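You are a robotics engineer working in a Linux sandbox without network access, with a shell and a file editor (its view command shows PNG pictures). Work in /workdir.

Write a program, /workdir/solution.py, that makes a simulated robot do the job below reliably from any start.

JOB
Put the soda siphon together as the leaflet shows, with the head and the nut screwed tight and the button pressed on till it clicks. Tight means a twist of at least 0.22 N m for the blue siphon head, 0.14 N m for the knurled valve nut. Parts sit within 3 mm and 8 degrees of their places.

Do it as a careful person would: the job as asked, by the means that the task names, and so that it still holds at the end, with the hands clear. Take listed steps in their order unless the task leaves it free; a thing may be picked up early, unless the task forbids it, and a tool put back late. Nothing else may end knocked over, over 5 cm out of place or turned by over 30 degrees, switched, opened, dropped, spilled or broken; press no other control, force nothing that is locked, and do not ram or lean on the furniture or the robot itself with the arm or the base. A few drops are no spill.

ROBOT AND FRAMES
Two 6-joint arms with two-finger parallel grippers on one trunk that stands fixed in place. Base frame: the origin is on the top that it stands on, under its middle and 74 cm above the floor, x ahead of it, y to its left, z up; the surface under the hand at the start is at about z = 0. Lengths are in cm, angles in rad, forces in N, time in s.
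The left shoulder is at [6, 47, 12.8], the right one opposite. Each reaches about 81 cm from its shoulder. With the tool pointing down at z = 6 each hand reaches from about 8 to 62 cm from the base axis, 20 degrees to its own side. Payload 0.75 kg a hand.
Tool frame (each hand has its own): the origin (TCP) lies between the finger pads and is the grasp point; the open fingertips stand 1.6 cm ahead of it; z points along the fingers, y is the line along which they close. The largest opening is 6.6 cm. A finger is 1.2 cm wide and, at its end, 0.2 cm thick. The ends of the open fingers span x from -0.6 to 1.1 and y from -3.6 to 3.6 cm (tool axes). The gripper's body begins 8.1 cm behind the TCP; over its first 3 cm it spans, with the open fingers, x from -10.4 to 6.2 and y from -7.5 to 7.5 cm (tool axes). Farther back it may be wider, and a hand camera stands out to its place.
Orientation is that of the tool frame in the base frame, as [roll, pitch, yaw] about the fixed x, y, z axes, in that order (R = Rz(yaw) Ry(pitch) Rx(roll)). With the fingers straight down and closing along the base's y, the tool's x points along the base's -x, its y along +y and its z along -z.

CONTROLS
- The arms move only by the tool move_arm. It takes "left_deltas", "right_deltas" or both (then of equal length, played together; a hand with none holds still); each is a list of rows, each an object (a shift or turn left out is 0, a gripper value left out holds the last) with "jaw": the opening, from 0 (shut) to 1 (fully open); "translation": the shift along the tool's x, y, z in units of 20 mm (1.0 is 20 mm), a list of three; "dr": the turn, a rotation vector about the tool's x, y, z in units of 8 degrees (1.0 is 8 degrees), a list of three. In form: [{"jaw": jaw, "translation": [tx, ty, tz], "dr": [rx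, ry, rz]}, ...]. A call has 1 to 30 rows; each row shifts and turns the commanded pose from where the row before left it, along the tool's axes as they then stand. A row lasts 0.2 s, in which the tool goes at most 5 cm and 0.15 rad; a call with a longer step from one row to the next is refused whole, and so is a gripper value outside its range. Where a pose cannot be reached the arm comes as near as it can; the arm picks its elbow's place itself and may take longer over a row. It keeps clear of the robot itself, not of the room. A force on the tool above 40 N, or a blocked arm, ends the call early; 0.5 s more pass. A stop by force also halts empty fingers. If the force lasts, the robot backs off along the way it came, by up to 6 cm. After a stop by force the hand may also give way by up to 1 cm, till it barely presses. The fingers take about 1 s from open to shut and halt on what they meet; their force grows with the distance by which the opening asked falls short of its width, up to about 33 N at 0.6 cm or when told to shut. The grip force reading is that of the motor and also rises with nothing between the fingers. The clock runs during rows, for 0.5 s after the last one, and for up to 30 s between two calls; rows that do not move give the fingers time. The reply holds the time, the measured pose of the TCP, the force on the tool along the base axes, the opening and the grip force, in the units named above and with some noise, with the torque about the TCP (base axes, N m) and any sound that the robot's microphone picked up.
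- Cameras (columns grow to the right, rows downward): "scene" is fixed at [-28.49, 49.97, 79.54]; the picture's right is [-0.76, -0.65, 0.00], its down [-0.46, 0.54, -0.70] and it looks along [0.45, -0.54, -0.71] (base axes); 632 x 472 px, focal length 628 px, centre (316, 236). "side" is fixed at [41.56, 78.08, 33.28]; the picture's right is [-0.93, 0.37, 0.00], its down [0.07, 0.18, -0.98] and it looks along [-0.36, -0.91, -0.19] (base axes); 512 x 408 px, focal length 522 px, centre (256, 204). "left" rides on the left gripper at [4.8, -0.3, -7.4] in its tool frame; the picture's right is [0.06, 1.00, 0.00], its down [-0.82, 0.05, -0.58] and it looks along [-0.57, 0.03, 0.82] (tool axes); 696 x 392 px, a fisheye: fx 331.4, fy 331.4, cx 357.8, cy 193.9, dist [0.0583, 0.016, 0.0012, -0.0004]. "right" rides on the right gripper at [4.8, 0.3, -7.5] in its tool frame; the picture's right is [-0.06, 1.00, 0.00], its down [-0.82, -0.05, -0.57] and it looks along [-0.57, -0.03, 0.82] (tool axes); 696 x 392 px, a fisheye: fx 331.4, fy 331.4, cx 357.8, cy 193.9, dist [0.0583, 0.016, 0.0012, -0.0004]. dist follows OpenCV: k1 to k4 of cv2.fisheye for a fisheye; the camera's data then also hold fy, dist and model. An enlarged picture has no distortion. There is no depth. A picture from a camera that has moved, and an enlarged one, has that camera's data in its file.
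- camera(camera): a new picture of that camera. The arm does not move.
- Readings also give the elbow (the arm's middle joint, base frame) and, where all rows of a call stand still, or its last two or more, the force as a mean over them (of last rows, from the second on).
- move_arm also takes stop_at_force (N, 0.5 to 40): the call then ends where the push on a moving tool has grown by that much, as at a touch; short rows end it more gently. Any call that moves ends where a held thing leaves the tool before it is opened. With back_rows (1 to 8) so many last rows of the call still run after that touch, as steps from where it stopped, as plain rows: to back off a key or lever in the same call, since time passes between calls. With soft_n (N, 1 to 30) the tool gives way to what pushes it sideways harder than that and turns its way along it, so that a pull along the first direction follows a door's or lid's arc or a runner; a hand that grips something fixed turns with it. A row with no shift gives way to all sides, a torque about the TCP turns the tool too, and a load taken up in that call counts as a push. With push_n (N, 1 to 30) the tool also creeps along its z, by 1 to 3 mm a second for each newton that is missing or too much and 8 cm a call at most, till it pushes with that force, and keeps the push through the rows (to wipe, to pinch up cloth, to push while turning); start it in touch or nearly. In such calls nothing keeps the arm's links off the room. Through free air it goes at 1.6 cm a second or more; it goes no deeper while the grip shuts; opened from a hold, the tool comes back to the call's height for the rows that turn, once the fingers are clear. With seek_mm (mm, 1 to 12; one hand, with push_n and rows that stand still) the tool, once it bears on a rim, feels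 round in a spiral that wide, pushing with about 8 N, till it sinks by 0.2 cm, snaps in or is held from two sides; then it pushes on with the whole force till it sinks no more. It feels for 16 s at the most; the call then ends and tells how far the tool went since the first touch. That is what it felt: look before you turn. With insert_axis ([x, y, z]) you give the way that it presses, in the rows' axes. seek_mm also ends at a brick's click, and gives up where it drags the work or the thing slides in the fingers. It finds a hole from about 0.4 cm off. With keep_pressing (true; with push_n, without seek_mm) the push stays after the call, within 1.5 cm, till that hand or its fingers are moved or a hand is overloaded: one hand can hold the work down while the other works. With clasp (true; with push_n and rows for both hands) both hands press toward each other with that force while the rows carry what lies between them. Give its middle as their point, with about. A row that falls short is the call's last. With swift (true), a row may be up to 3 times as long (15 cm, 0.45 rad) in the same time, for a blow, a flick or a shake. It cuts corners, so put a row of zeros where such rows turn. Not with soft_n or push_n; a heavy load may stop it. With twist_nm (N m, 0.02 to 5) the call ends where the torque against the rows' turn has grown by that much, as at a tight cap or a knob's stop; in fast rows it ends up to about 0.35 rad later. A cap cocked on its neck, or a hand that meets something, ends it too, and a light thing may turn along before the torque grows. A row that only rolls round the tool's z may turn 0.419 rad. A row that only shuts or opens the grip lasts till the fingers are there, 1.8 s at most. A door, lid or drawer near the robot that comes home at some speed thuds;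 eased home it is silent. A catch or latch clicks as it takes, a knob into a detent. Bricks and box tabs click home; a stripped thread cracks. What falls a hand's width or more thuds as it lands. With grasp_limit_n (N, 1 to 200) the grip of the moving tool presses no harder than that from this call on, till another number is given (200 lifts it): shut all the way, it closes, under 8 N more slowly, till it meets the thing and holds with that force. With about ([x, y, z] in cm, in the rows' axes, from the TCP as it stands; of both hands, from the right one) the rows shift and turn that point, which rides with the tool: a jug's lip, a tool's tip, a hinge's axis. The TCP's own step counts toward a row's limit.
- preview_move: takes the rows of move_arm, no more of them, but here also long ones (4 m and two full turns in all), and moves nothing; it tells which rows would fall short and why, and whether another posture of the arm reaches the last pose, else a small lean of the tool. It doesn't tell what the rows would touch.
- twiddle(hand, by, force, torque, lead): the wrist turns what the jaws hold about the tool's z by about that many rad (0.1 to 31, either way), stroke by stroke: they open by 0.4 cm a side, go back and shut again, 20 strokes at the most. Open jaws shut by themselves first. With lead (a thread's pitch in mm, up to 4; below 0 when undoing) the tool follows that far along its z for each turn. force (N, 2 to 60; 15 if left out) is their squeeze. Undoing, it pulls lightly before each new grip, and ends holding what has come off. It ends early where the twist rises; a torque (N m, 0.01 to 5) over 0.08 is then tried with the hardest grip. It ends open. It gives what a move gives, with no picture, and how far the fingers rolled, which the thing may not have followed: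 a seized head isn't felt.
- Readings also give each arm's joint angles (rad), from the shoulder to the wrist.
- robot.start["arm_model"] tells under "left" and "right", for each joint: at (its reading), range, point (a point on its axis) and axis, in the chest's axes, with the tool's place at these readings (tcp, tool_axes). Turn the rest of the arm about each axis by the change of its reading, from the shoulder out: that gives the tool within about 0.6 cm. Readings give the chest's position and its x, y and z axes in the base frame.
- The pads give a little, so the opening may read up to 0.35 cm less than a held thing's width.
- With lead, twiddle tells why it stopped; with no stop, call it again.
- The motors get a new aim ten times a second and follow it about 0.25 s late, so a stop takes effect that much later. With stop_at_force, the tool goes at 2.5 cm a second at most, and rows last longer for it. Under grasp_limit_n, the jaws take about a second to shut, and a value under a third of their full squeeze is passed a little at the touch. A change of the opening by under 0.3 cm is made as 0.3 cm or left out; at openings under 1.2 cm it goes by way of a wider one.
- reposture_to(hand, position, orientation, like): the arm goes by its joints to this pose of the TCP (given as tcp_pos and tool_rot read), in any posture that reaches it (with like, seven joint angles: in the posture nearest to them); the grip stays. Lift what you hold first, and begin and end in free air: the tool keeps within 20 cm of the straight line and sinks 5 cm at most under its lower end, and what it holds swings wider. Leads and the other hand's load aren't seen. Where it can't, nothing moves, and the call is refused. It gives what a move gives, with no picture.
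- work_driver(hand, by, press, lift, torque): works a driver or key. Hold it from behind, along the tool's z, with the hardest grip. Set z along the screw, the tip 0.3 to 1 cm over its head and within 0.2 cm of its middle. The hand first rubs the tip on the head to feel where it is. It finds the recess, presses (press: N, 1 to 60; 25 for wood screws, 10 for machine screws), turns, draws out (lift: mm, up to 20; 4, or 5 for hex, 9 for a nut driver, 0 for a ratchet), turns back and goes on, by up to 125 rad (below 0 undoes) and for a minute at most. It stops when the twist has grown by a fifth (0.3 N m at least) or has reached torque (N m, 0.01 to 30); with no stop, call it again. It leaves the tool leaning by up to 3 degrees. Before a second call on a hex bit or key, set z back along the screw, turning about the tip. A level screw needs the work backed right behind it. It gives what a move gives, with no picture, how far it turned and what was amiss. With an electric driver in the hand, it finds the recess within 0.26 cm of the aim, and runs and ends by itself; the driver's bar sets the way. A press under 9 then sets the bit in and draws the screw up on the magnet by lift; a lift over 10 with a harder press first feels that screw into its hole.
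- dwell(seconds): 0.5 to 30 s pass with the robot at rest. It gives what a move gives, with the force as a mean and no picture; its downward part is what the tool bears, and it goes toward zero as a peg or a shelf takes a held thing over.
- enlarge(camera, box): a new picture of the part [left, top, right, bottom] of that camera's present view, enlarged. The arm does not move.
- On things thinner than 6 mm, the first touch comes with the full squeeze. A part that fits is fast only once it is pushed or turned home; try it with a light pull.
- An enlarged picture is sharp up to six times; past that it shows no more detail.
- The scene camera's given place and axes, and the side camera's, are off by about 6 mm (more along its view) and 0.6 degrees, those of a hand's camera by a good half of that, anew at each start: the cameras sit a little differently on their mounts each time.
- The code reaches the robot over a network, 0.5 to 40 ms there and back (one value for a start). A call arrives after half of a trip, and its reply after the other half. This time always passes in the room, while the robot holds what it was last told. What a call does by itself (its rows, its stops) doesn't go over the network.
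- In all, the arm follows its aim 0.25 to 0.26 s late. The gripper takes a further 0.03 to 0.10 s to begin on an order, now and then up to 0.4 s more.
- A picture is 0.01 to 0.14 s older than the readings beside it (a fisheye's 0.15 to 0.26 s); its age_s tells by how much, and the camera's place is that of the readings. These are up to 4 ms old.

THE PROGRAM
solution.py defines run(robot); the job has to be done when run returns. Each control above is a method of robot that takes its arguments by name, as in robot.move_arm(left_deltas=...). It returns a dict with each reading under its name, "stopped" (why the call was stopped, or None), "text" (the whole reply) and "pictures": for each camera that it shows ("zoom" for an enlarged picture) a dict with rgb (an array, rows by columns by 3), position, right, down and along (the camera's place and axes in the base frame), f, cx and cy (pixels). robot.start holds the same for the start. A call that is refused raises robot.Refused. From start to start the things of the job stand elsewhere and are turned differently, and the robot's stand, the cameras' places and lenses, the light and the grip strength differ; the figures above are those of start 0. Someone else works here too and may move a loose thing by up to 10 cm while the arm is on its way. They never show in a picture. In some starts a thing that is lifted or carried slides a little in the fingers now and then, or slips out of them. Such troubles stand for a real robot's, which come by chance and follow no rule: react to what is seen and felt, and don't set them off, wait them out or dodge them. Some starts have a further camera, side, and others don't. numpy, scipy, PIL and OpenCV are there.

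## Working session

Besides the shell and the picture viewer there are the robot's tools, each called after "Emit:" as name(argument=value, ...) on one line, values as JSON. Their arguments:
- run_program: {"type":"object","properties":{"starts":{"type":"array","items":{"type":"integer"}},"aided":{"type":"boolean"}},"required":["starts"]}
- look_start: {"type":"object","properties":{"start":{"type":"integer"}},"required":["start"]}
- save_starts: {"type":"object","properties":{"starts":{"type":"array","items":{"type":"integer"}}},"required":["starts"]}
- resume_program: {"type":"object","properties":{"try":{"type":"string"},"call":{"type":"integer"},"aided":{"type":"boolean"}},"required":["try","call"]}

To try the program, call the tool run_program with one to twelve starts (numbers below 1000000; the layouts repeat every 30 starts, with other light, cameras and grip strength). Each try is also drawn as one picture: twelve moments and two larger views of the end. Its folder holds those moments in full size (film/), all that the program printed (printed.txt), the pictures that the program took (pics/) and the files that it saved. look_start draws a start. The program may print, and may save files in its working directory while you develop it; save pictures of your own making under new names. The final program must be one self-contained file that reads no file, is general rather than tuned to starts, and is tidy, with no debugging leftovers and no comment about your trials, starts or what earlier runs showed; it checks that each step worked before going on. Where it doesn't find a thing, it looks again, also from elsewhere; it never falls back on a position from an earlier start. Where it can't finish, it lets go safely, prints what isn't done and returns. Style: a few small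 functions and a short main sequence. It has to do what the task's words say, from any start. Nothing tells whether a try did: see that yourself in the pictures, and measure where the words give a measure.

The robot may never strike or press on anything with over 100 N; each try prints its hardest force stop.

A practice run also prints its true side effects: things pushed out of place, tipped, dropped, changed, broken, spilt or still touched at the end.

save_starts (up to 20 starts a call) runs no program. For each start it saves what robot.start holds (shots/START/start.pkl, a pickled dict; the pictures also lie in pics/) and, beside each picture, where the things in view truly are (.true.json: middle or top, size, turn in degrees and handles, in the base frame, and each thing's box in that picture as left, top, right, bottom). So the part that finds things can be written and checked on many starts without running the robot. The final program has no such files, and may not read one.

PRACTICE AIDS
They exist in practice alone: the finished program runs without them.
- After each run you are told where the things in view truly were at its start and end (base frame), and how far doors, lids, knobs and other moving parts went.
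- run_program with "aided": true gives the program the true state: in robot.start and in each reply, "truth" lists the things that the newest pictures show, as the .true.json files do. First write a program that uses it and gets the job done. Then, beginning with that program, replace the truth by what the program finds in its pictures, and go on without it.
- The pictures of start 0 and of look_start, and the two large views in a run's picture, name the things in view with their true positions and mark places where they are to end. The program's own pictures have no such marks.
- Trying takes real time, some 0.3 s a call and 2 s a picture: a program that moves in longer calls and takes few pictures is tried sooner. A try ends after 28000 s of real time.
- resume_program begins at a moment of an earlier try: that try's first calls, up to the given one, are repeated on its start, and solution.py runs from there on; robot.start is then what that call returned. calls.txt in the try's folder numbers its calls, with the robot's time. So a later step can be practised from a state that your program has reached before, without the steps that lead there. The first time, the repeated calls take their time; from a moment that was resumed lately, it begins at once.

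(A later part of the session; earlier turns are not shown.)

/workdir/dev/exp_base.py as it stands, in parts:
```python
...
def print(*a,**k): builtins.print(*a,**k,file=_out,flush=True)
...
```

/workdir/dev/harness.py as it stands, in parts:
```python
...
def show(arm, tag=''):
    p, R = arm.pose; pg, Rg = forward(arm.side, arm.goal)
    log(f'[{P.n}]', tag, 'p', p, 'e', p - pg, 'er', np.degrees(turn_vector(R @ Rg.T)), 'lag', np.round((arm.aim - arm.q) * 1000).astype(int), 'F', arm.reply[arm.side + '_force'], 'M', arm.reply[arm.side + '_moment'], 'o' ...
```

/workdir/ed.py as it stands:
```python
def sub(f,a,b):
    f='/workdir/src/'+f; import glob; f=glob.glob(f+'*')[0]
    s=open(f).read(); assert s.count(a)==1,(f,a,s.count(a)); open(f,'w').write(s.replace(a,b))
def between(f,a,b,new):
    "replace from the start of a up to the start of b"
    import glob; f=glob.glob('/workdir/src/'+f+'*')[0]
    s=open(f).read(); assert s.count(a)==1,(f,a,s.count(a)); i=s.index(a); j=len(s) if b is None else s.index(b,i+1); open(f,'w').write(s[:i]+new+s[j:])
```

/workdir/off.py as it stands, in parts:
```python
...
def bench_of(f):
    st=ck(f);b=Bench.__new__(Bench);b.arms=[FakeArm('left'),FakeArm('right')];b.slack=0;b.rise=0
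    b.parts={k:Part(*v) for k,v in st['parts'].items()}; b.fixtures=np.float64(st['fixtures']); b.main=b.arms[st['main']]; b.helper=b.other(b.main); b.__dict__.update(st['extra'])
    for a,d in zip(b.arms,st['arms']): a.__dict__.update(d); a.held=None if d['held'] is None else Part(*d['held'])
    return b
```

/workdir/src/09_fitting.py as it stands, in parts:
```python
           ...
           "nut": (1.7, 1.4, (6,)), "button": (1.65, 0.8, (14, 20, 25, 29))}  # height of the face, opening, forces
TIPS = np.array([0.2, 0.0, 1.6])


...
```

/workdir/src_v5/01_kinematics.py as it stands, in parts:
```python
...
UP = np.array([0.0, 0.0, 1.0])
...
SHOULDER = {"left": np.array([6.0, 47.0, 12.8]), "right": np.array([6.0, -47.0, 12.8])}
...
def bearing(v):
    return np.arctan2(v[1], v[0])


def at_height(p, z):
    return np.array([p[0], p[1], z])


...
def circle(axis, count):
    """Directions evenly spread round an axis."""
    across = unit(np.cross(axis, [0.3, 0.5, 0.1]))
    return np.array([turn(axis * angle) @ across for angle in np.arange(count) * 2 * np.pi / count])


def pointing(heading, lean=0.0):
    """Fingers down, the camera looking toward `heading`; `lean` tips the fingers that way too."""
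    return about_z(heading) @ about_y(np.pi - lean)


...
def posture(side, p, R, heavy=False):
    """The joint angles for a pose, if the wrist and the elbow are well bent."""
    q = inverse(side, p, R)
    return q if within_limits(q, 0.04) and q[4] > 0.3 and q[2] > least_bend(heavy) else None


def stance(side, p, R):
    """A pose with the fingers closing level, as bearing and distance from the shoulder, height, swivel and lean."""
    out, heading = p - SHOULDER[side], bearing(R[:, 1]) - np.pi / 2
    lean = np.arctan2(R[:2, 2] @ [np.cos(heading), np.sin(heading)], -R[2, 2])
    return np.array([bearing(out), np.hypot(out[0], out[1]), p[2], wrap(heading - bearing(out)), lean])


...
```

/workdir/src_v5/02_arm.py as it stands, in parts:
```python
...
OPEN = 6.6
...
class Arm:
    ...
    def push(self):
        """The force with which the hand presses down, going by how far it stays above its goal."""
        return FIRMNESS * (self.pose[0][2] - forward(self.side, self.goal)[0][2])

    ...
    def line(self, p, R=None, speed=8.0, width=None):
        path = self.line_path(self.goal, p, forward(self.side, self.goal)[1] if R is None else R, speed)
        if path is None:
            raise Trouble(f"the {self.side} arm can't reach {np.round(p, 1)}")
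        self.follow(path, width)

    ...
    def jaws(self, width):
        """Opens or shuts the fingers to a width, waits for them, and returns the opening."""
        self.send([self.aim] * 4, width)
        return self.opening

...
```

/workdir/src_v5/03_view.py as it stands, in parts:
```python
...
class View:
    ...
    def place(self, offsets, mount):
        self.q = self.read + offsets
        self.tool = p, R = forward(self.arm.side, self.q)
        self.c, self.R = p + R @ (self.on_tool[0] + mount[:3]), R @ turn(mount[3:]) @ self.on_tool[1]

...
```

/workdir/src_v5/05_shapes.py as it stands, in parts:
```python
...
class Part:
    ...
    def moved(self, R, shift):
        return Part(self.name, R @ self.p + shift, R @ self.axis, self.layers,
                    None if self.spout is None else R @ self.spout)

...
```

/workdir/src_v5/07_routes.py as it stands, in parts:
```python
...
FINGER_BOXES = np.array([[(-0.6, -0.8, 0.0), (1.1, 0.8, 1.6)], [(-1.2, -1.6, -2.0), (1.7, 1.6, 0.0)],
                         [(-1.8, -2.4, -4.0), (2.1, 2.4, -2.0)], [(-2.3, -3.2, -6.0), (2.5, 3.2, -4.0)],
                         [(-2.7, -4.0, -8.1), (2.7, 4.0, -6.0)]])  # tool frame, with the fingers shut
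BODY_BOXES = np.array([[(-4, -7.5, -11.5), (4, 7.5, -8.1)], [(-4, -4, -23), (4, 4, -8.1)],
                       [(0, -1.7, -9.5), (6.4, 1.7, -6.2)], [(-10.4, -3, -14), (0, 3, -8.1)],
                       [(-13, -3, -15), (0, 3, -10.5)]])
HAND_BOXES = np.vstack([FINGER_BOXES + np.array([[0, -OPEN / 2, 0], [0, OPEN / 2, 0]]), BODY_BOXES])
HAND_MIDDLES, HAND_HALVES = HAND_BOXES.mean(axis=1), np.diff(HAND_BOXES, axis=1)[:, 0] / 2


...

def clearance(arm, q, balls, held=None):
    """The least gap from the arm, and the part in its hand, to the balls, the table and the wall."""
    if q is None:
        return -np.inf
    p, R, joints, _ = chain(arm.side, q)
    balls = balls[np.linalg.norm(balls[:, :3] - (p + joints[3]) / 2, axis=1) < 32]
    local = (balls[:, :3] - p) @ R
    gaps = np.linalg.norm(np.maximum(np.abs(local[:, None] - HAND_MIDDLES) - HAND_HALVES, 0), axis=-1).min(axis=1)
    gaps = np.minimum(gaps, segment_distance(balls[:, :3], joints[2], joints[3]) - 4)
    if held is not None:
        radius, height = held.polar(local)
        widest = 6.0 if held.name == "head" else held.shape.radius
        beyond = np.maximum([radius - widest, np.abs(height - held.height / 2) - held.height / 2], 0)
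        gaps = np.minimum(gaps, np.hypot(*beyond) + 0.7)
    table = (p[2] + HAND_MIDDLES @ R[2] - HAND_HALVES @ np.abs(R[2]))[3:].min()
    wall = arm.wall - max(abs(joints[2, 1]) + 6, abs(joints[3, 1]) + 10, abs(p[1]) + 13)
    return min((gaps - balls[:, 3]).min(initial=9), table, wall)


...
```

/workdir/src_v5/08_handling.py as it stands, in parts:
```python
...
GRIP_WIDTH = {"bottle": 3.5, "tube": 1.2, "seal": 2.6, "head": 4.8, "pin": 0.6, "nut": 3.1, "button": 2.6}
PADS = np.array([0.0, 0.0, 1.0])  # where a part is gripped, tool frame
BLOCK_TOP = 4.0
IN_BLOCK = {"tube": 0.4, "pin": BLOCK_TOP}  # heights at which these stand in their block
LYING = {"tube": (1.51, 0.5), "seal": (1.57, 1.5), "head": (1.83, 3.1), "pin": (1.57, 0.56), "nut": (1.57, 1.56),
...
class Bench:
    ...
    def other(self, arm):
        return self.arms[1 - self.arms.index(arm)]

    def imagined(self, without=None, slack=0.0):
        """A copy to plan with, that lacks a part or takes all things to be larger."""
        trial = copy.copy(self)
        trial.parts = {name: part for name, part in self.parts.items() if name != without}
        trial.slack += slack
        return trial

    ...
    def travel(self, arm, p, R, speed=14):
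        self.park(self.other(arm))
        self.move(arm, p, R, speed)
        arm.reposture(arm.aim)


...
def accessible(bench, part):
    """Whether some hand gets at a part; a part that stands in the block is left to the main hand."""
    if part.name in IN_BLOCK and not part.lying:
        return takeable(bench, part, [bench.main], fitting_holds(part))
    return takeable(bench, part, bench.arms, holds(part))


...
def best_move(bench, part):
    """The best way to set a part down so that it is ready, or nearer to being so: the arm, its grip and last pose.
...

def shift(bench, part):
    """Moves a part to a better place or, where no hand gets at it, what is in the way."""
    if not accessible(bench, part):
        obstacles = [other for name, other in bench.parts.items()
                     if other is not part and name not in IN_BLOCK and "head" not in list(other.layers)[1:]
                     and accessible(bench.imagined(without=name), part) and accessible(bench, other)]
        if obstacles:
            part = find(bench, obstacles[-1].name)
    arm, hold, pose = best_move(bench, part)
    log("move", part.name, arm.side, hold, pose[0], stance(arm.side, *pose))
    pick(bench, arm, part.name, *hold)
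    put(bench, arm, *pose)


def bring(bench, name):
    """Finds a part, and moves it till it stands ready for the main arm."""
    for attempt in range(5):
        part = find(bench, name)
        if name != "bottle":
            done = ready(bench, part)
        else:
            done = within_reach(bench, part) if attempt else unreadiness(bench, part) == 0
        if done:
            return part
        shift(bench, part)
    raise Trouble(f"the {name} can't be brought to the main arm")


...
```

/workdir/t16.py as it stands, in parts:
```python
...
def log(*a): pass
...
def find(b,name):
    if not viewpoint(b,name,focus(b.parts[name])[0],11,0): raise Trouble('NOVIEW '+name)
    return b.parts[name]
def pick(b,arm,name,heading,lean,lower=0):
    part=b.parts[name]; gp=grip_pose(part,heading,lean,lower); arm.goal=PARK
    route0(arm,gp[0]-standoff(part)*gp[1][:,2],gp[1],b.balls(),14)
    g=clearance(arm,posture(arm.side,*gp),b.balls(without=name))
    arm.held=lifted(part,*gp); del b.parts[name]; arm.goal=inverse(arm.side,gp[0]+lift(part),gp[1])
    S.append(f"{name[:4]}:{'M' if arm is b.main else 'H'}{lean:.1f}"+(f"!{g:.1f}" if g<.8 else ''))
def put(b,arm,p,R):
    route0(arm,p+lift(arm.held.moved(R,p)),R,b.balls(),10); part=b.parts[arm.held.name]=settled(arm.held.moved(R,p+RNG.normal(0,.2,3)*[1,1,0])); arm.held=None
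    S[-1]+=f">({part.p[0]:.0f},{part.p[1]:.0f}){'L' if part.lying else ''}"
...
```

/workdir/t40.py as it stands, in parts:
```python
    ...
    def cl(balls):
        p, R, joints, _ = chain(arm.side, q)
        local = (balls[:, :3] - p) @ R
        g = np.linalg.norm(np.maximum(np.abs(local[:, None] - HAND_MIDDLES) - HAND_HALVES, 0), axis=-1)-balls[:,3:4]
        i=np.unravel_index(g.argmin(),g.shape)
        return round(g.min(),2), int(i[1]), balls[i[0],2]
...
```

```bash
cd /workdir; python3 - <<'EOF'
from ed import *
sub('07','''HAND_BOXES = np.vstack([FINGER_BOXES + np.array([[0, -OPEN / 2, 0], [0, OPEN / 2, 0]]), BODY_BOXES])
HAND_MIDDLES, HAND_HALVES = HAND_BOXES.mean(axis=1), np.diff(HAND_BOXES, axis=1)[:, 0] / 2
''','''HAND_BOXES = np.vstack([FINGER_BOXES, BODY_BOXES])
HAND_MIDDLES, HAND_HALVES = HAND_BOXES.mean(axis=1), np.diff(HAND_BOXES, axis=1)[:, 0] / 2
HAND_SPREAD = np.outer(np.arange(len(HAND_BOXES)) < len(FINGER_BOXES), [0, 0.5, 0])  # for each cm of opening
''')
sub('07','def clearance(arm, q, balls, held=None):','def clearance(arm, q, balls, held=None, opening=OPEN):')
sub('07','''    local = (balls[:, :3] - p) @ R
    gaps = np.linalg.norm(np.maximum(np.abs(local[:, None] - HAND_MIDDLES) - HAND_HALVES, 0), axis=-1).min(axis=1)
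''','''    local, halves = (balls[:, :3] - p) @ R, HAND_HALVES + opening * HAND_SPREAD
    gaps = np.linalg.norm(np.maximum(np.abs(local[:, None] - HAND_MIDDLES) - halves, 0), axis=-1).min(axis=1)
''')
sub('07','HAND_MIDDLES @ R[2] - HAND_HALVES @ np.abs(R[2])','HAND_MIDDLES @ R[2] - halves @ np.abs(R[2])')
sub('09','TIPS = np.array([0.2, 0.0, 1.6])\n','')
sub('08','''PADS = np.array([0.0, 0.0, 1.0])  # where a part is gripped, tool frame
''','''PADS = np.array([0.0, 0.0, 1.0])  # where a part is gripped, tool frame
TIPS = np.array([0.2, 0.0, 1.6])
''')
between('08','def shift(bench, part):','def bring(','''def room_round(part, balls):
    own = part.balls()
    return (np.linalg.norm(own[:, None, :3] - balls[:, :3], axis=-1) - own[:, None, 3] - balls[:, 3]).min()


def best_push(bench, part):
    """How the shut fingertips best push a part along the table to where a hand gets at it: the arm, its first pose
    and the way. None if there is no such push."""
    balls, own, options = bench.balls(without=part.name), part.balls(), []
    for way in circle(UP, 24):
        pushed = part.moved(np.eye(3), 3.5 * way)
        if room_round(pushed, balls) < min(room_round(part, balls), 0.5) or not accessible(bench, pushed):
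            continue
        for arm, swivel, lean in itertools.product(bench.arms, np.arange(-4, 5) * 0.6, (0, 0.4, -0.4)):
            R = pointing(bearing(part.p - SHOULDER[arm.side]) + swivel, lean)
            behind = (at_height(part.middle - back * way, 0.5 + 0.7 * abs(lean)) - R @ TIPS for back in np.arange(1, 7, 0.5))
            p = next((p for p in behind if clearance(arm, posture(arm.side, p, R), own, opening=0) > 0.2), None)
            if p is not None:
                gap = min(clearance(arm, posture(arm.side, p + shift, R), balls, opening=0)
                          for shift in (0, 7 * UP, 2.75 * way, 5.5 * way))
                options += [(min(gap, 2.0) + abs(way @ part.axis) - abs(lean), arm, p, R, way)] * int(gap > 0.35)
    return max(options, key=lambda option: option[0])[1:] if options else None


def nudge(bench, part, arm, p, R, way):
    bench.travel(arm, p + 7 * UP, R)
    arm.jaws(0)
    arm.line(p, speed=4)
    show(arm, "behind")
    arm.line(p + 5.5 * way, speed=2)
    show(arm, "pushed")
    bench.parts[part.name] = part.moved(np.eye(3), 3.5 * way)
    arm.line(p + 4.5 * way, speed=4)
    arm.line(p + 4.5 * way + 7 * UP)
    arm.jaws(OPEN)


def shift(bench, part):
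    """Moves a part to a better place. Where no hand gets at it, it moves what is in the way, or pushes the part."""
    if not accessible(bench, part):
        obstacles = [other for name, other in bench.parts.items()
                     if other is not part and name not in IN_BLOCK and "head" not in list(other.layers)[1:]
                     and accessible(bench.imagined(without=name), part) and accessible(bench, other)]
        if obstacles:
            part = find(bench, obstacles[-1].name)
        elif part.lowest < 0.3 + part.lying and (push := best_push(bench, part)):
            log("nudge", part.name, push[0].side, push[1], stance(push[0].side, *push[1:3]), push[3])
            return nudge(bench, part, *push)
    arm, hold, pose = best_move(bench, part)
    log("move", part.name, arm.side, hold, pose[0], stance(arm.side, *pose))
    pick(bench, arm, part.name, *hold)
    put(bench, arm, *pose)


''')
EOF
cat > t42.py <<'EOF'
__name__='x'
exec(open('t16.py').read())
b=bench_of('runs/048_start116/ck_head1.txt'); part=b.parts['head']; arm=b.helper
print(part.p,part.axis,part.spout,arm.wall,part.lowest,part.middle)
t0=time.time(); r=best_push(b,part); print(time.time()-t0)
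if r: print(r[0].side,r[1],stance(r[0].side,r[1],r[2]),r[3], [clearance(r[0],posture(r[0].side,r[1]+s,r[2]),b.balls(without='head'),opening=0) for s in (0,7*UP,5.5*r[3])])
EOF
python3 t42.py; cat mk_multi.py; cat b.sh
```

```text
[ 11.08 -31.18   2.96] [-0.96  0.12 -0.25] [-0.08 -0.98 -0.15] 67.0 -0.021950432866616687 [  7.91 -30.79   2.12]
0.5741574764251709
right [  2.04 -30.47   2.33] [ 1.81 17.    2.33 -2.35  0.4 ] [ 1.   -0.02  0.  ] [np.float64(3.234787619408018), np.float64(4.41552170045264), np.float64(2.035075312725592)]
# mk_multi.py ckfile... : dev/multi.py resumes whichever checkpoint matches the robot's time
import sys,pickle,os
D={}
for f in sys.argv[1:]:
    d={};exec(open(f).read(),d);run=os.path.dirname(f)
    t=[float(l.split()[-1]) for l in open(run+'/out.txt') if l.startswith('CHECKPOINT '+os.path.basename(f)[3:-4]+' ')][-1]
    D[t]=(d['N0'],d['CK']);print(run,d['N0'],t)
open('dev/multi.py','w').write('MULTI='+repr(D)+'\n'+open('dev/cont.py').read().replace("    b=restore(robot)","    global N0,CK\n    N0,CK=MULTI[min(MULTI,key=lambda t:abs(t-robot.start['time_s']))]\n    b=restore(robot)"))
#!/bin/bash
# dev build: src/0*.py + harness + experiment
cd /workdir; cat src/[01]*.py dev/harness.py "$@" > solution.py; python3 -m py_compile solution.py
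```

```bash
cd /workdir; python3 mk_multi.py runs/048_start116/ck_head1.txt; cat dev/cont.py; ./b.sh dev/common.py dev/multi.py
```

```text
runs/048_start116 205 325.4
def experiment(robot):
    b=restore(robot)
    L=b.parts['bottle'].layers
    for name in SEATS:
        if name not in L or name==list(L)[-1] and (L[name]!=SEATS[name] and name!='tube' or name=='bottle' and b.main.held is None):
            if not persist(b,name): break
    stand_down(b)
```

Emit:
resume_program(try="048_start116", call=205, aided=true)

```text
start 116: the program ran to its end; ended at 1327 s after 653 calls; force stops 0; side effects: none; picture: runs/049_start116/film.png
truly, at the start (base frame, cm): steel siphon bottle middle [7.3, 24.6, 8.8], turned -90.0 degrees; dip tube middle [21.0, 22.2, 9.2], turned -90.0 degrees; red neck seal middle [23.1, 3.9, 0.5], turned -39.0 degrees; brass valve pin middle [21.0, 15.8, 6.4], turned -90.0 degrees; blue siphon head middle [8.9, -32.7, 1.6], turned -92.0 degrees; knurled valve nut middle [11.7, 8.4, 0.9], turned -72.0 degrees; red thumb button middle [8.5, -13.3, 0.8], turned 82.0 degrees; leaflet middle [45.1, -16.2, 13.3], turned -79.0 degrees
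truly, at the end (base frame, cm): steel siphon bottle middle [1.3, 20.4, 8.8], turned -155.0 degrees; dip tube middle [1.2, 20.4, 10.3], turned -172.0 degrees; red neck seal middle [1.2, 20.4, 18.3], turned -130.0 degrees; blue siphon head middle [3.0, 19.9, 19.3], turned -15.0 degrees; knurled valve nut middle [1.3, 20.4, 22.3], turned -48.0 degrees; red thumb button middle [1.2, 20.4, 24.7], turned 17.0 degrees; leaflet middle [45.1, -16.2, 13.3], turned -79.0 degrees
the head can't be brought to the main arm
the nut does not go on
```

```bash
cd /workdir; grep -vE "press|twist|shove" runs/049_start116/out.txt | cut -c1-210 | head -150
```

```text
CHECKPOINT head0 call 207 t 325.5
find head 6 [  7.91 -30.79   0.  ] [(0.76, 1.8), (0.45, 1.7), (0.44, 1.8)]
found head [ 11.1  -31.19   2.98] [-0.96  0.12 -0.25] 0.76 terr [-0.97  1.9   0.54] tilt 105
nudge head right [  2.06 -30.48   2.33] [ 1.8  16.99  2.33 -2.35  0.4 ] [ 1.   -0.02  0.  ]
[10] behind p [  2.01 -30.47   2.31] e [-0.05  0.01 -0.02] er [ 0.41 -0.22 -0.02] lag [-4  3 -1  2  0 -9] F [0.6, 1.2, 7.0] M [-0.27, -0.12, -0.07] o 0.0 26.1
[11] pushed p [  7.44 -30.62   2.31] e [-0.12 -0.05 -0.02] er [ 0.03  0.13 -0.07] lag [ -8 -20   0  -7  -3  -6] F [-4.7, 9.8, -7.0] M [-0.07, -0.01, -0.15] o 0.0 25.6
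find head 18 [ 11.43 -30.85   0.  ] [(0.75, 1.9), (0.69, 1.8), (0.27, 0.0)]
found head [ 14.96 -32.38   3.02] [-0.91  0.29 -0.28] 0.75 terr [-0.35  1.79  0.49] tilt 105
nudge head right [  6.35 -29.59   2.33] [ 1.55 17.41  2.33 -2.33  0.4 ] [ 0.96 -0.28  0.  ]
[22] behind p [  6.43 -29.65   2.31] e [ 0.08 -0.05 -0.02] er [ 0.17 -0.08 -0.37] lag [ 0  4 -2 -2  0 -2] F [-0.1, 0.3, 7.2] M [-0.3, -0.06, -0.08] o 0.0 23.2
[23] pushed p [ 11.57 -31.03   2.32] e [-0.07  0.08 -0.01] er [ 0.1  -0.07 -0.14] lag [ -7 -23   3  -4  -3 -10] F [-2.4, 11.1, -4.3] M [-0.28, -0.06, -0.17] o 0.0 23.5
find head 30 [ 15.32 -32.38   0.  ] [(0.81, 1.8), (0.28, 1.8), (0.28, 1.8)]
found head [ 18.02 -34.81   3.02] [-0.81  0.52 -0.26] 0.81 terr [-0.07  1.8   0.56] tilt 105
nudge head right [ 10.02 -29.91   2.1 ] [ 1.34 17.56  2.1   1.25  0.  ] [ 0.86 -0.51  0.  ]
[34] behind p [ 10.01 -29.94   2.15] e [-0.   -0.03  0.05] er [-0.01 -0.19 -0.71] lag [ -7   7   1   8  -8 -16] F [0.6, -0.4, 8.4] M [-0.28, 0.12, -0.06] o 0.0 24.0
[35] pushed p [ 14.6  -32.89   2.16] e [-0.14 -0.16  0.06] er [-0.07  0.35  0.06] lag [  0 -11  -1  -3  -3   5] F [3.2, 7.5, -3.9] M [-0.12, -0.02, 0.03] o 0.0 23.6
find head 42 [ 18.33 -34.9    0.  ] [(0.77, 1.8), (0.3, 1.8), (0.29, 1.8)]
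found head [ 21.29 -36.95   3.02] [-0.79  0.56 -0.26] 0.77 terr [-0.01  1.79  0.55] tilt 105
move head right (np.float64(2.5270661393491647), 0.65) [15.33 -3.34  3.44] [ 1.36 44.64  3.44 -0.53  0.65]
pick head 45 right 2.53 0.65 [ 21.05 -36.83   2.88] [-0.25  0.12 -0.14] 0.61 terr [-0.26  1.97  0.58] tilt 105
pick head 48 right 2.53 0.65 [ 21.1  -36.84   2.93] [-0.19  0.11 -0.09] 0.58 terr [-0.25  1.91  0.67] tilt 105
[52] at grip p [ 20.56 -36.47   3.48] e [ 0.05 -0.05  0.03] er [-0.06  0.08 -0.03] lag [ -1 -27 -11   0   4   5] F [1.1, 0.8, -9.7] M [0.07, 0.08, -0.04] o 6.6 0.0
[53] gripped p [ 20.72 -36.55   3.55] e [ 0.21 -0.12  0.1 ] er [-0.19 -0.11 -0.02] lag [  1 -25  -7   4   2   2] F [4.9, -0.8, -2.3] M [0.02, 0.1, 0.13] o 4.7 32.6
[54] lifted p [ 20.65 -36.5    6.34] e [ 0.14 -0.07 -0.12] er [-0.01 -0.05  0.5 ] lag [  4 -32 -11   2   9  11] F [2.4, -0.3, -11.9] M [0.04, -0.35, -0.14] o 4.7 32.8
[60] put p [15.4  -3.3   3.79] e [0.07 0.04 0.3 ] er [ 0.32 -0.07  0.07] lag [-2  4  1 -4  6  7] F [0.1, -0.9, 5.0] M [0.41, 0.08, 0.27] o 4.65 32.4
find head 68 [17.25 -1.25  0.  ] [(0.81, 1.9), (0.8, 1.9), (0.29, 1.8)]
found head [14.68 -3.71  3.22] [ 0.65  0.69 -0.3 ] 0.81 terr [ 0.33 -0.82  0.52] tilt 106
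move head left (np.float64(0.8172914058753101), -0.72) [19.69  1.92  2.49] [-1.28 47.11  2.49 -1.53  0.92]
pick head 71 left 0.82 -0.72 [14.71 -3.66  3.31] [0.03 0.05 0.09] 0.78 terr [ 0.32 -0.76  0.55] tilt 106
pick head 74 left 0.82 -0.72 [14.77 -3.64  3.25] [0.09 0.08 0.03] 0.8 terr [ 0.39 -0.72  0.53] tilt 106
[78] at grip p [16.2  -2.1   3.57] e [ 0.11  0.1  -0.02] er [ 0.21  0.07 -0.14] lag [  1 -42 -12   2   0   1] F [-2.6, 3.4, -8.6] M [-0.17, -0.19, 0.27] o 6.6 0.1
[79] gripped p [16.2  -2.15  3.66] e [0.12 0.05 0.08] er [ 0.    0.02 -0.16] lag [  1 -40 -11   0   0   4] F [2.6, -6.4, -0.6] M [0.14, 0.14, -0.28] o 4.7 32.8
[80] lifted p [15.99 -2.14  6.07] e [-0.1   0.06 -0.51] er [ 0.73 -0.34 -0.27] lag [ -1 -47 -14  10   8  -3] F [-1.7, 2.1, -10.4] M [-0.18, -0.15, 0.28] o 4.7 32.9
[85] put p [19.84  1.85  2.86] e [ 0.16 -0.07  0.27] er [-0.18 -0.25  0.14] lag [ 5 -2  5  4 -3 -7] F [3.1, -1.7, 7.6] M [0.21, 0.25, -0.35] o 4.7 32.5
TROUBLE 88 the head can't be brought to the main arm {'bottle': ([3.1, 18.2, 8.8], 0), 'tube': ([3.1, 18.1, 10.3], 0), 'seal': ([3.1, 18.1, 18.4], 0), 'pin': ([21.0, 15.8, 6.4], 0), 'head': ([20.2, -0.2, 3.3], 
CHECKPOINT head1 call 293 t 505.7
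find head 92 [19.33  1.66  0.  ] [(0.63, 0.0), (0.33, 1.8), (0.31, 1.8)]
found head [18.98  1.81 -0.02] [0. 0. 1.] 0.63 terr [-1.22  2.01 -0.02] tilt 0
pick head 95 left -1.29 0 [19.02  1.75 -0.05] [ 0.04 -0.06 -0.03] 0.66 terr [-1.18  1.95 -0.05] tilt 0
pick head 98 left -1.29 0 [19.03  1.93 -0.05] [ 0.05  0.12 -0.03] 0.64 terr [-1.17  2.13 -0.05] tilt 0
[100] at grip p [19.08  1.89  2.24] e [ 0.05 -0.04 -0.06] er [-0.14  0.18 -0.31] lag [-1 -8  4 -1 -4  1] F [2.2, -5.6, 4.8] M [0.39, 0.07, 0.01] o 6.6 0.0
[101] gripped p [19.09  1.89  2.21] e [ 0.06 -0.04 -0.08] er [-0.25  0.14 -0.31] lag [-1 -7  2 -1 -1  1] F [0.5, -6.2, 7.2] M [0.34, 0.25, -0.03] o 4.72 32.6
[102] lifted p [18.93  2.    4.98] e [-0.11  0.08 -0.32] er [ 0.81 -0.01 -0.29] lag [  0 -50 -11   1  -4   3] F [-0.3, 3.1, -9.6] M [-0.36, 0.0, 0.0] o 4.72 32.5
CHECKPOINT head_held call 307 t 527.8
held head 106 [-0.25  0.21  2.35] [-0.01 -0.   -1.  ] was [0.06 0.   2.27] [-0. -0. -1.] 0.67 0.68 terr [-2.62 -1.01 -0.28] tilt 1
stack 107 [ 1.74 18.4  -0.2 ] [-0.2   0.08  0.01] 0.58 terr [-1.36  0.2  -0.25] tilt 0 [('seal', 17.95, 17.9, 0)] -100.0
[112] above p [ 1.74 18.04 21.82] e [-0.03 -0.03 -0.02] er [ 0.02 -0.14 -0.06] lag [  0 -27 -13   5  -5  -4] F [0.8, 1.0, -9.6] M [0.1, -0.05, 0.05] o 4.7 31.2
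bears at 16.60 [16.9, 23.5] 0 [ 1.2  1.2 11.4]
CHECKPOINT head_on call 336 t 569.4
stack 135 [ 1.85 18.55 -0.26] [ 0.09 -0.1  -0.06] 0.55 terr [-1.25  0.15 -0.31] tilt 0 [('head', np.float64(16.64), 16.6, 0)] -102.0
[137] at grip p [ 1.88 18.52 18.75] e [ 0.03 -0.03 -0.03] er [-0.03  0.31 -0.09] lag [10  1  3 -8 -5 14] F [0.9, -2.9, 7.2] M [0.31, -0.07, -0.05] o 6.58 0.0
[138] gripped p [ 1.8  18.55 18.56] e [-0.05  0.   -0.22] er [-0.02  0.04 -0.13] lag [ 4  0 -3 -3  1  8] F [1.5, 4.2, 1.5] M [-0.41, 0.21, -0.03] o 4.8 33.2
stack 149 [ 1.61 18.69 -0.28] [-0.21  0.04 -0.07] 0.59 terr [-1.39  0.29 -0.33] tilt 0 [('head', np.float64(16.47), 16.5, 0)] -104.0
[152] at grip p [ 1.62 18.7  18.54] e [ 0.01  0.01 -0.07] er [ 0.27  0.25 -0.1 ] lag [  1 -28 -14   2   3   3] F [-1.9, -1.1, -8.9] M [-0.18, -0.11, -0.05] o 6.6 0.1
[153] gripped p [ 1.71 18.74 18.65] e [0.1  0.06 0.04] er [ 0.34  0.14 -0.1 ] lag [  3 -27 -11   4  -2   5] F [1.3, -2.1, -2.7] M [0.23, 0.08, -0.05] o 4.75 32.7
stack 166 [ 1.59 18.88 -0.27] [-0.01  0.21 -0.06] 0.56 terr [-1.21  0.28 -0.32] tilt 0 [('head', np.float64(16.2), 16.2, 0)] -110.0
[170] at grip p [ 1.56 18.84 18.33] e [-0.03 -0.04 -0.01] er [-0.13  0.04 -0.1 ] lag [  2 -25 -15  -3  -2  -1] F [0.2, -3.6, -5.0] M [0.39, 0.04, 0.05] o 6.6 0.1
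[171] gripped p [ 1.49 18.79 18.38] e [-0.1  -0.09  0.04] er [-0.26  0.08 -0.16] lag [  0 -25 -13  -3  -1  -2] F [-0.5, -4.3, -0.6] M [0.31, -0.04, -0.04] o 4.78 33.1
stack 187 [ 1.27 18.95 -0.26] [-0.18  0.13 -0.05] 0.59 terr [-1.33  0.35 -0.31] tilt 0 [('head', np.float64(16.02), 16.0, 0)] -113.0
[188] at grip p [ 1.3  18.95 18.19] e [0.03 0.   0.02] er [-0.    0.   -0.14] lag [ 5  2  2 -3 -5  7] F [2.1, -1.6, 7.5] M [0.37, 0.02, -0.02] o 6.6 0.1
[189] gripped p [ 1.35 18.89 18.11] e [ 0.09 -0.06 -0.05] er [ 0.04 -0.16 -0.08] lag [ 5 -1  2  0 -4  6] F [1.7, -3.8, 11.0] M [0.52, 0.33, -0.05] o 4.65 32.3
stack 199 [ 1.15 19.16 -0.24] [-0.08  0.05 -0.03] 0.57 terr [-1.25  0.16 -0.29] tilt 0 [('head', 16.0, 16.0, 0)] -124.0
tamp head miss 0.00 [16.0, 22.6] 0 [ 1.6  0.6 10.5] rise -0.21
CHECKPOINT pin0 call 416 t 714.0
find pin 215 [20. 16.  4.] [(0.81, 0.0), (0.5, 1.6), (0.41, 1.6)]
found pin [19.92 16.03  3.99] [0. 0. 1.] 0.81 terr [-1.08  0.23 -0.06] tilt 0
pick pin 218 left -1.15 0 [19.97 16.05  3.98] [ 0.06  0.02 -0.01] 0.83 terr [-1.03  0.25 -0.07] tilt 0
pick pin 221 left -1.15 0 [19.98 16.05  3.99] [ 0.07  0.02 -0.  ] 0.8 terr [-1.02  0.25 -0.06] tilt 0
[224] at grip p [20.   16.02  8.69] e [ 0.02 -0.03  0.01] er [0.08 0.03 0.35] lag [  5 -30 -11  -6   1   4] F [0.6, 0.5, -5.8] M [0.08, 0.16, -0.01] o 6.55 0.2
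[225] gripped p [20.03 15.95  8.81] e [ 0.05 -0.1   0.12] er [-0.07 -0.19  0.36] lag [  3 -29  -9  -3   1   2] F [0.3, 2.0, -2.1] M [-0.31, -0.08, -0.04] o 0.45 32.6
[226] lifted p [19.85 15.99 11.63] e [-0.14 -0.07 -0.06] er [-0.    0.22 -0.46] lag [  1 -32 -15  -1   5   4] F [0.4, 0.6, -11.3] M [-0.32, -0.2, -0.05] o 0.45 33.2
CHECKPOINT pin_held call 431 t 735.3
held pin 230 [0.07 0.11 4.85] [ 0. -0. -1.] was [ 0.12 -0.01  4.82] [-0.  0. -1.] 0.9 0.9 terr [-1.3   0.1  -0.32] tilt 0
stack 231 [ 1.11 19.13 -0.21] [-0.04 -0.03 -0.  ] 0.55 terr [-1.29  0.13 -0.26] tilt 0 [('head', 16.0, 16.0, 0)] -124.0
[236] above p [ 1.03 19.12 27.88] e [0.   0.1  0.04] er [ 0.15 -0.01  0.09] lag [-3  0  1  2  2  6] F [-1.0, 0.6, 3.1] M [-0.27, -0.05, -0.01] o 0.45 33.1
bears at 19.86 [20.2, 24.9] 1 [ 0.   0.  13.8]
CHECKPOINT pin_on call 456 t 766.2
CHECKPOINT nut0 call 456 t 766.2
find nut 255 [10.5  8.5  0. ] [(0.57, 0.0), (0.37, 3.1), (0.36, 1.6)]
found nut [10.7   8.65 -0.01] [0. 0. 1.] 0.57 terr [-1.    0.25 -0.06] tilt 0
pick nut 258 left -0.98 0 [10.75  8.8  -0.02] [ 0.05  0.15 -0.  ] 0.57 terr [-0.95  0.4  -0.07] tilt 0
pick nut 261 left -0.98 0 [10.78  8.82 -0.01] [ 0.08  0.17 -0.  ] 0.59 terr [-0.92  0.42 -0.06] tilt 0
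[265] at grip p [10.86  8.76  2.16] e [ 0.07 -0.07  0.07] er [0.09 0.16 0.16] lag [  0 -35  -9  -1 -10   5] F [-2.9, 2.6, -7.0] M [0.38, -0.05, -0.1] o 6.6 0.2
[266] gripped p [10.87  8.59  2.24] e [ 0.09 -0.24  0.15] er [-0.43  0.    0.15] lag [ -1 -33  -9   1  -3   3] F [-1.0, -1.9, -0.6] M [0.16, -0.05, -0.03] o 3.0 32.9
[267] lifted p [10.6   8.83  4.98] e [-0.18  0.01 -0.1 ] er [0.19 0.21 0.1 ] lag [  1 -37 -15  -1   3   1] F [0.3, 1.5, -10.8] M [-0.38, -0.06, -0.05] o 3.0 33.6
CHECKPOINT nut_held call 472 t 789.5
held nut 271 [-0.08  0.17  2.37] [-0.01 -0.   -1.  ] was [0.26 0.01 2.25] [-0.01 -0.   -1.  ] 0.59 0.6 terr [-1.39  0.21 -0.24] tilt 1
stack 272 [ 0.99 19.29 -0.25] [-0.18  0.22 -0.04] 0.56 terr [-1.41  0.29 -0.3 ] tilt 0 [('pin', 20.2, 20.2, 0)] -124.0
[277] above p [ 1.   19.14 27.77] e [-0.07  0.04  0.1 ] er [ 0.03 -0.01 -0.07] lag [  0 -22   3   2  -8  -4] F [-2.1, -11.4, 8.0] M [0.33, -0.18, 0.05] o 3.0 33.1
bears at 22.31 [22.6, 24.4] 1 [-0.1  0.  14.7]
bears at 22.30 [22.6, 24.4] 1 [ 0.1  0.1 14.7]
bears at 22.27 [22.6, 24.4] 2 [ 0.   0.1 14.7]
held nut 297 [-0.1   0.17  2.41] [-0.02  0.   -1.  ] was [-0.08  0.17  2.37] [-0.01 -0.   -1.  ] 0.59 0.6 terr [-1.43  0.31 -0.38] tilt 1
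stack 298 [ 1.03 19.29 -0.18] [ 0.05 -0.    0.03] 0.6 terr [-1.37  0.29 -0.23] tilt 0 [('pin', 20.2, 20.2, 0)] -124.0
[299] above p [ 0.97 19.18 27.73] e [0.01 0.02 0.03] er [-0.05 -0.11  0.1 ] lag [ 2  2  2 -1 -5  1] F [0.3, -2.6, 7.4] M [0.33, 0.02, -0.05] o 3.0 33.3
bears at 23.28 [23.6, 25.4] 1 [-0.2  0.  15.7]
bears at 23.28 [23.6, 25.4] 1 [-0.2  0.1 15.7]
bears at 23.28 [23.6, 25.4] 1 [-0.2  0.1 15.7]
held nut 315 [-0.11  0.17  2.39] [-0.02  0.01 -1.  ] was [-0.1   0.17  2.41] [-0.02  0.   -1.  ] 0.59 0.6 terr [-1.36  0.31 -0.38] tilt 0
stack 316 [ 1.01 19.28 -0.25] [-0.02 -0.01 -0.04] 0.58 terr [-1.39  0.28 -0.3 ] tilt 0 [('pin', 20.2, 20.2, 0)] -124.0
[317] above p [ 1.17 18.95 27.65] e [-0.01 -0.03 -0.02] er [ 0.05 -0.31  0.22] lag [ 0 -1  3  2 -5 -3] F [1.6, -0.5, 6.7] M [0.4, 0.05, -0.02] o 3.0 33.2
bears at 23.30 [23.6, 25.4] 1 [ 0.1 -0.2 15.7]
bears at 23.31 [23.6, 25.4] 1 [ 0.  -0.1 15.7]
bears at 23.31 [23.6, 25.4] 1 [-0.1 -0.1 15.7]
held nut 333 [-0.12  0.2   2.39] [-0.02  0.01 -1.  ] was [-0.11  0.17  2.39] [-0.02  0.01 -1.  ] 0.58 0.59 terr [-1.45  0.29 -0.32] tilt 0
stack 334 [ 1.01 19.31 -0.25] [-0.    0.03 -0.05] 0.56 terr [-1.39  0.31 -0.3 ] tilt 0 [('pin', 20.2, 20.2, 0)] -124.0
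[339] above p [ 0.96 19.03 27.68] e [-0.04  0.09  0.01] er [ 0.09  0.03 -0.25] lag [  1 -27   1  -3   3   0] F [-0.6, -13.5, 7.5] M [-0.15, 0.16, -0.02] o 3.0 32.7
bears at 23.29 [23.6, 25.4] 1 [-0.1 -0.2 15.7]
bears at 23.30 [23.6, 25.4] 1 [-0.2 -0.2 15.7]
bears at 23.29 [23.6, 25.4] 1 [-0.3 -0.1 15.7]
held nut 355 [-0.09  0.17  2.41] [-0.    0.01 -1.  ] was [-0.12  0.2   2.39] [-0.02  0.01 -1.  ] 0.59 0.59 terr [-1.47  0.23 -0.31] tilt 1
stack 356 [ 0.99 19.28 -0.25] [-0.02 -0.03 -0.04] 0.56 terr [-1.41  0.28 -0.3 ] tilt 0 [('pin', 20.2, 20.2, 0)] -124.0
[357] above p [ 1.13 19.23 27.71] e [-0.02  0.01  0.01] er [ 0.07  0.12 -0.14] lag [ 4  1  2  1 -6  7] F [0.9, -1.1, 7.0] M [0.33, -0.22, 0.01] o 3.0 32.5
bears at 22.22 [22.6, 24.3] 1 [ 0.1  0.1 14.6]
bears at 22.19 [22.5, 24.4] 3 [ 0.1  0.1 14.6]
bears at 22.13 [22.4, 24.4] 5 [ 0.1  0.  14.6]
held nut 376 [-0.1   0.16  2.43] [-0.04  0.03 -1.  ] was [-0.09  0.17  2.41] [-0.    0.01 -1.  ] 0.48 0.59 terr [-1.35  0.27 -0.38] tilt 5
stack 377 [ 0.86 19.45 -0.24] [-0.13  0.17 -0.03] 0.52 terr [-1.34  0.35 -0.29] tilt 0 [('pin', 20.2, 20.2, 0)] -130.0
[382] above p [ 0.65 19.03 27.66] e [ 0.04 -0.11 -0.05] er [-0.02  0.1   0.27] lag [  0 -28 -14   2   7  -5] F [-1.4, -2.4, -8.1] M [-0.41, -0.01, 0.04] o 3.0 33.0
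bears at 23.23 [23.6, 25.5] 3 [-0.3 -0.2 15.7]
bears at 23.21 [23.6, 25.4] 2 [-0.3 -0.1 15.7]
bears at 23.21 [23.6, 25.4] 2 [-0.4  0.  15.7]
held nut 398 [-0.06  0.14  2.34] [-0.05  0.02 -1.  ] was [-0.1   0.16  2.43] [-0.04  0.03 -1.  ] 0.59 0.6 terr [-1.45  0.33 -0.31] tilt 1
stack 399 [ 0.84 19.41 -0.25] [-0.02 -0.04 -0.04] 0.56 terr [-1.36  0.31 -0.3 ] tilt 0 [('pin', 20.2, 20.2, 0)] -130.0
[404] above p [ 1.08 19.27 27.6 ] e [-0.04  0.02 -0.03] er [-0.05 -0.03  0.05] lag [  1 -27   2   3  -3  -5] F [-1.7, -14.7, 9.1] M [0.24, -0.16, -0.02] o 3.0 32.8
bears at 23.31 [23.6, 25.4] 1 [ 0.2  0.1 15.7]
bears at 23.29 [23.6, 25.4] 1 [ 0.2  0.  15.7]
bears at 23.31 [23.6, 25.4] 2 [ 0.2  0.2 15.7]
held nut 420 [-0.05  0.15  2.38] [-0.09  0.02 -1.  ] was [-0.06  0.14  2.34] [-0.05  0.02 -1.  ] 0.55 0.6 terr [-1.46  0.33 -0.3 ] tilt 4
stack 421 [ 0.86 19.43 -0.23] [ 0.02  0.02 -0.02] 0.53 terr [-1.34  0.33 -0.28] tilt 0 [('pin', 20.2, 20.2, 0)] -130.0
[423] above p [ 0.84 18.84 27.68] e [-0.05 -0.02  0.02] er [ 0.15 -0.11 -0.41] lag [  1 -26   3  -1   1   2] F [-3.2, -11.7, 4.2] M [-0.37, 0.0, 0.01] o 3.0 32.9
bears at 23.30 [23.6, 25.4] 2 [ 0.1 -0.3 15.7]
bears at 23.28 [23.6, 25.4] 2 [ 0.  -0.2 15.7]
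bears at 23.27 [23.6, 25.4] 2 [-0.1 -0.1 15.7]
held nut 439 [-0.07  0.16  2.39] [-0.12  0.02 -0.99] was [-0.05  0.15  2.38] [-0.09  0.02 -1.  ] 0.56 0.59 terr [-1.43  0.37 -0.29] tilt 4
stack 440 [ 0.85 19.44 -0.24] [-0.01  0.02 -0.03] 0.56 terr [-1.35  0.34 -0.29] tilt 0 [('pin', 20.2, 20.2, 0)] -130.0
[441] above p [ 0.71 19.32 27.66] e [0.01 0.   0.01] er [-0.06  0.05  0.17] lag [  4   2 -16  -4  -3   1] F [4.0, 12.0, -9.6] M [0.32, 0.05, -0.06] o 3.0 32.8
bears at 23.32 [23.6, 25.4] 2 [-0.1  0.3 15.7]
bears at 23.33 [23.6, 25.4] 2 [-0.2  0.3 15.7]
bears at 23.30 [23.6, 25.4] 2 [-0.1  0.3 15.7]
TROUBLE 452 the nut does not go on {'bottle': ([2.2, 19.1, 8.8], 0), 'tube': ([2.2, 19.1, 10.3], 0), 'seal': ([2.2, 19.1, 18.3], 0), 'pin': ([2.2, 19.1, 22.6], 1), 'head': ([3.9, 19.5, 19.3], 0), 'nut': ([2.1, 
[461] put p [10.59  8.72  2.44] e [-0.02 -0.08  0.31] er [-0.24  0.12  0.21] lag [ -3   3   4  -6 -11   2] F [-1.2, -2.1, 12.4] M [0.47, -0.07, -0.04] o 3.0 33.1
CHECKPOINT nut1 call 669 t 1016.8
find nut 468 [10.76  8.74  0.  ] [(0.63, 0.0), (0.37, 1.6), (0.36, 1.6)]
found nut [10.41  8.73 -0.01] [0. 0. 1.] 0.63 terr [-1.09  0.23 -0.06] tilt 0
pick nut 471 left -0.83 0 [10.52  8.94  0.01] [0.11 0.21 0.02] 0.61 terr [-0.98  0.44 -0.04] tilt 0
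pick nut 474 left -0.83 0 [10.58  8.96 -0.02] [ 0.17  0.23 -0.01] 0.58 terr [-0.92  0.46 -0.07] tilt 0
[477] at grip p [10.52  9.02  2.05] e [-0.07  0.06 -0.03] er [0.17 0.12 0.22] lag [  2  -3 -14   2   1   2] F [-0.7, 16.1, 0.5] M [-0.34, -0.07, -0.09] o 6.6 0.1
[478] gripped p [10.51  8.95  2.1 ] e [-0.07 -0.01  0.02] er [0.09 0.04 0.22] lag [  1  -3 -12   3   1   0] F [1.0, 5.5, 2.6] M [0.41, -0.04, -0.09] o 3.02 33.2
[479] lifted p [10.56  9.05  4.92] e [-0.02  0.09 -0.16] er [0.17 0.13 0.16] lag [ -3 -36 -19   1   7  -4] F [-1.8, 2.2, -9.7] M [-0.35, -0.08, 0.0] o 3.02 33.0
```

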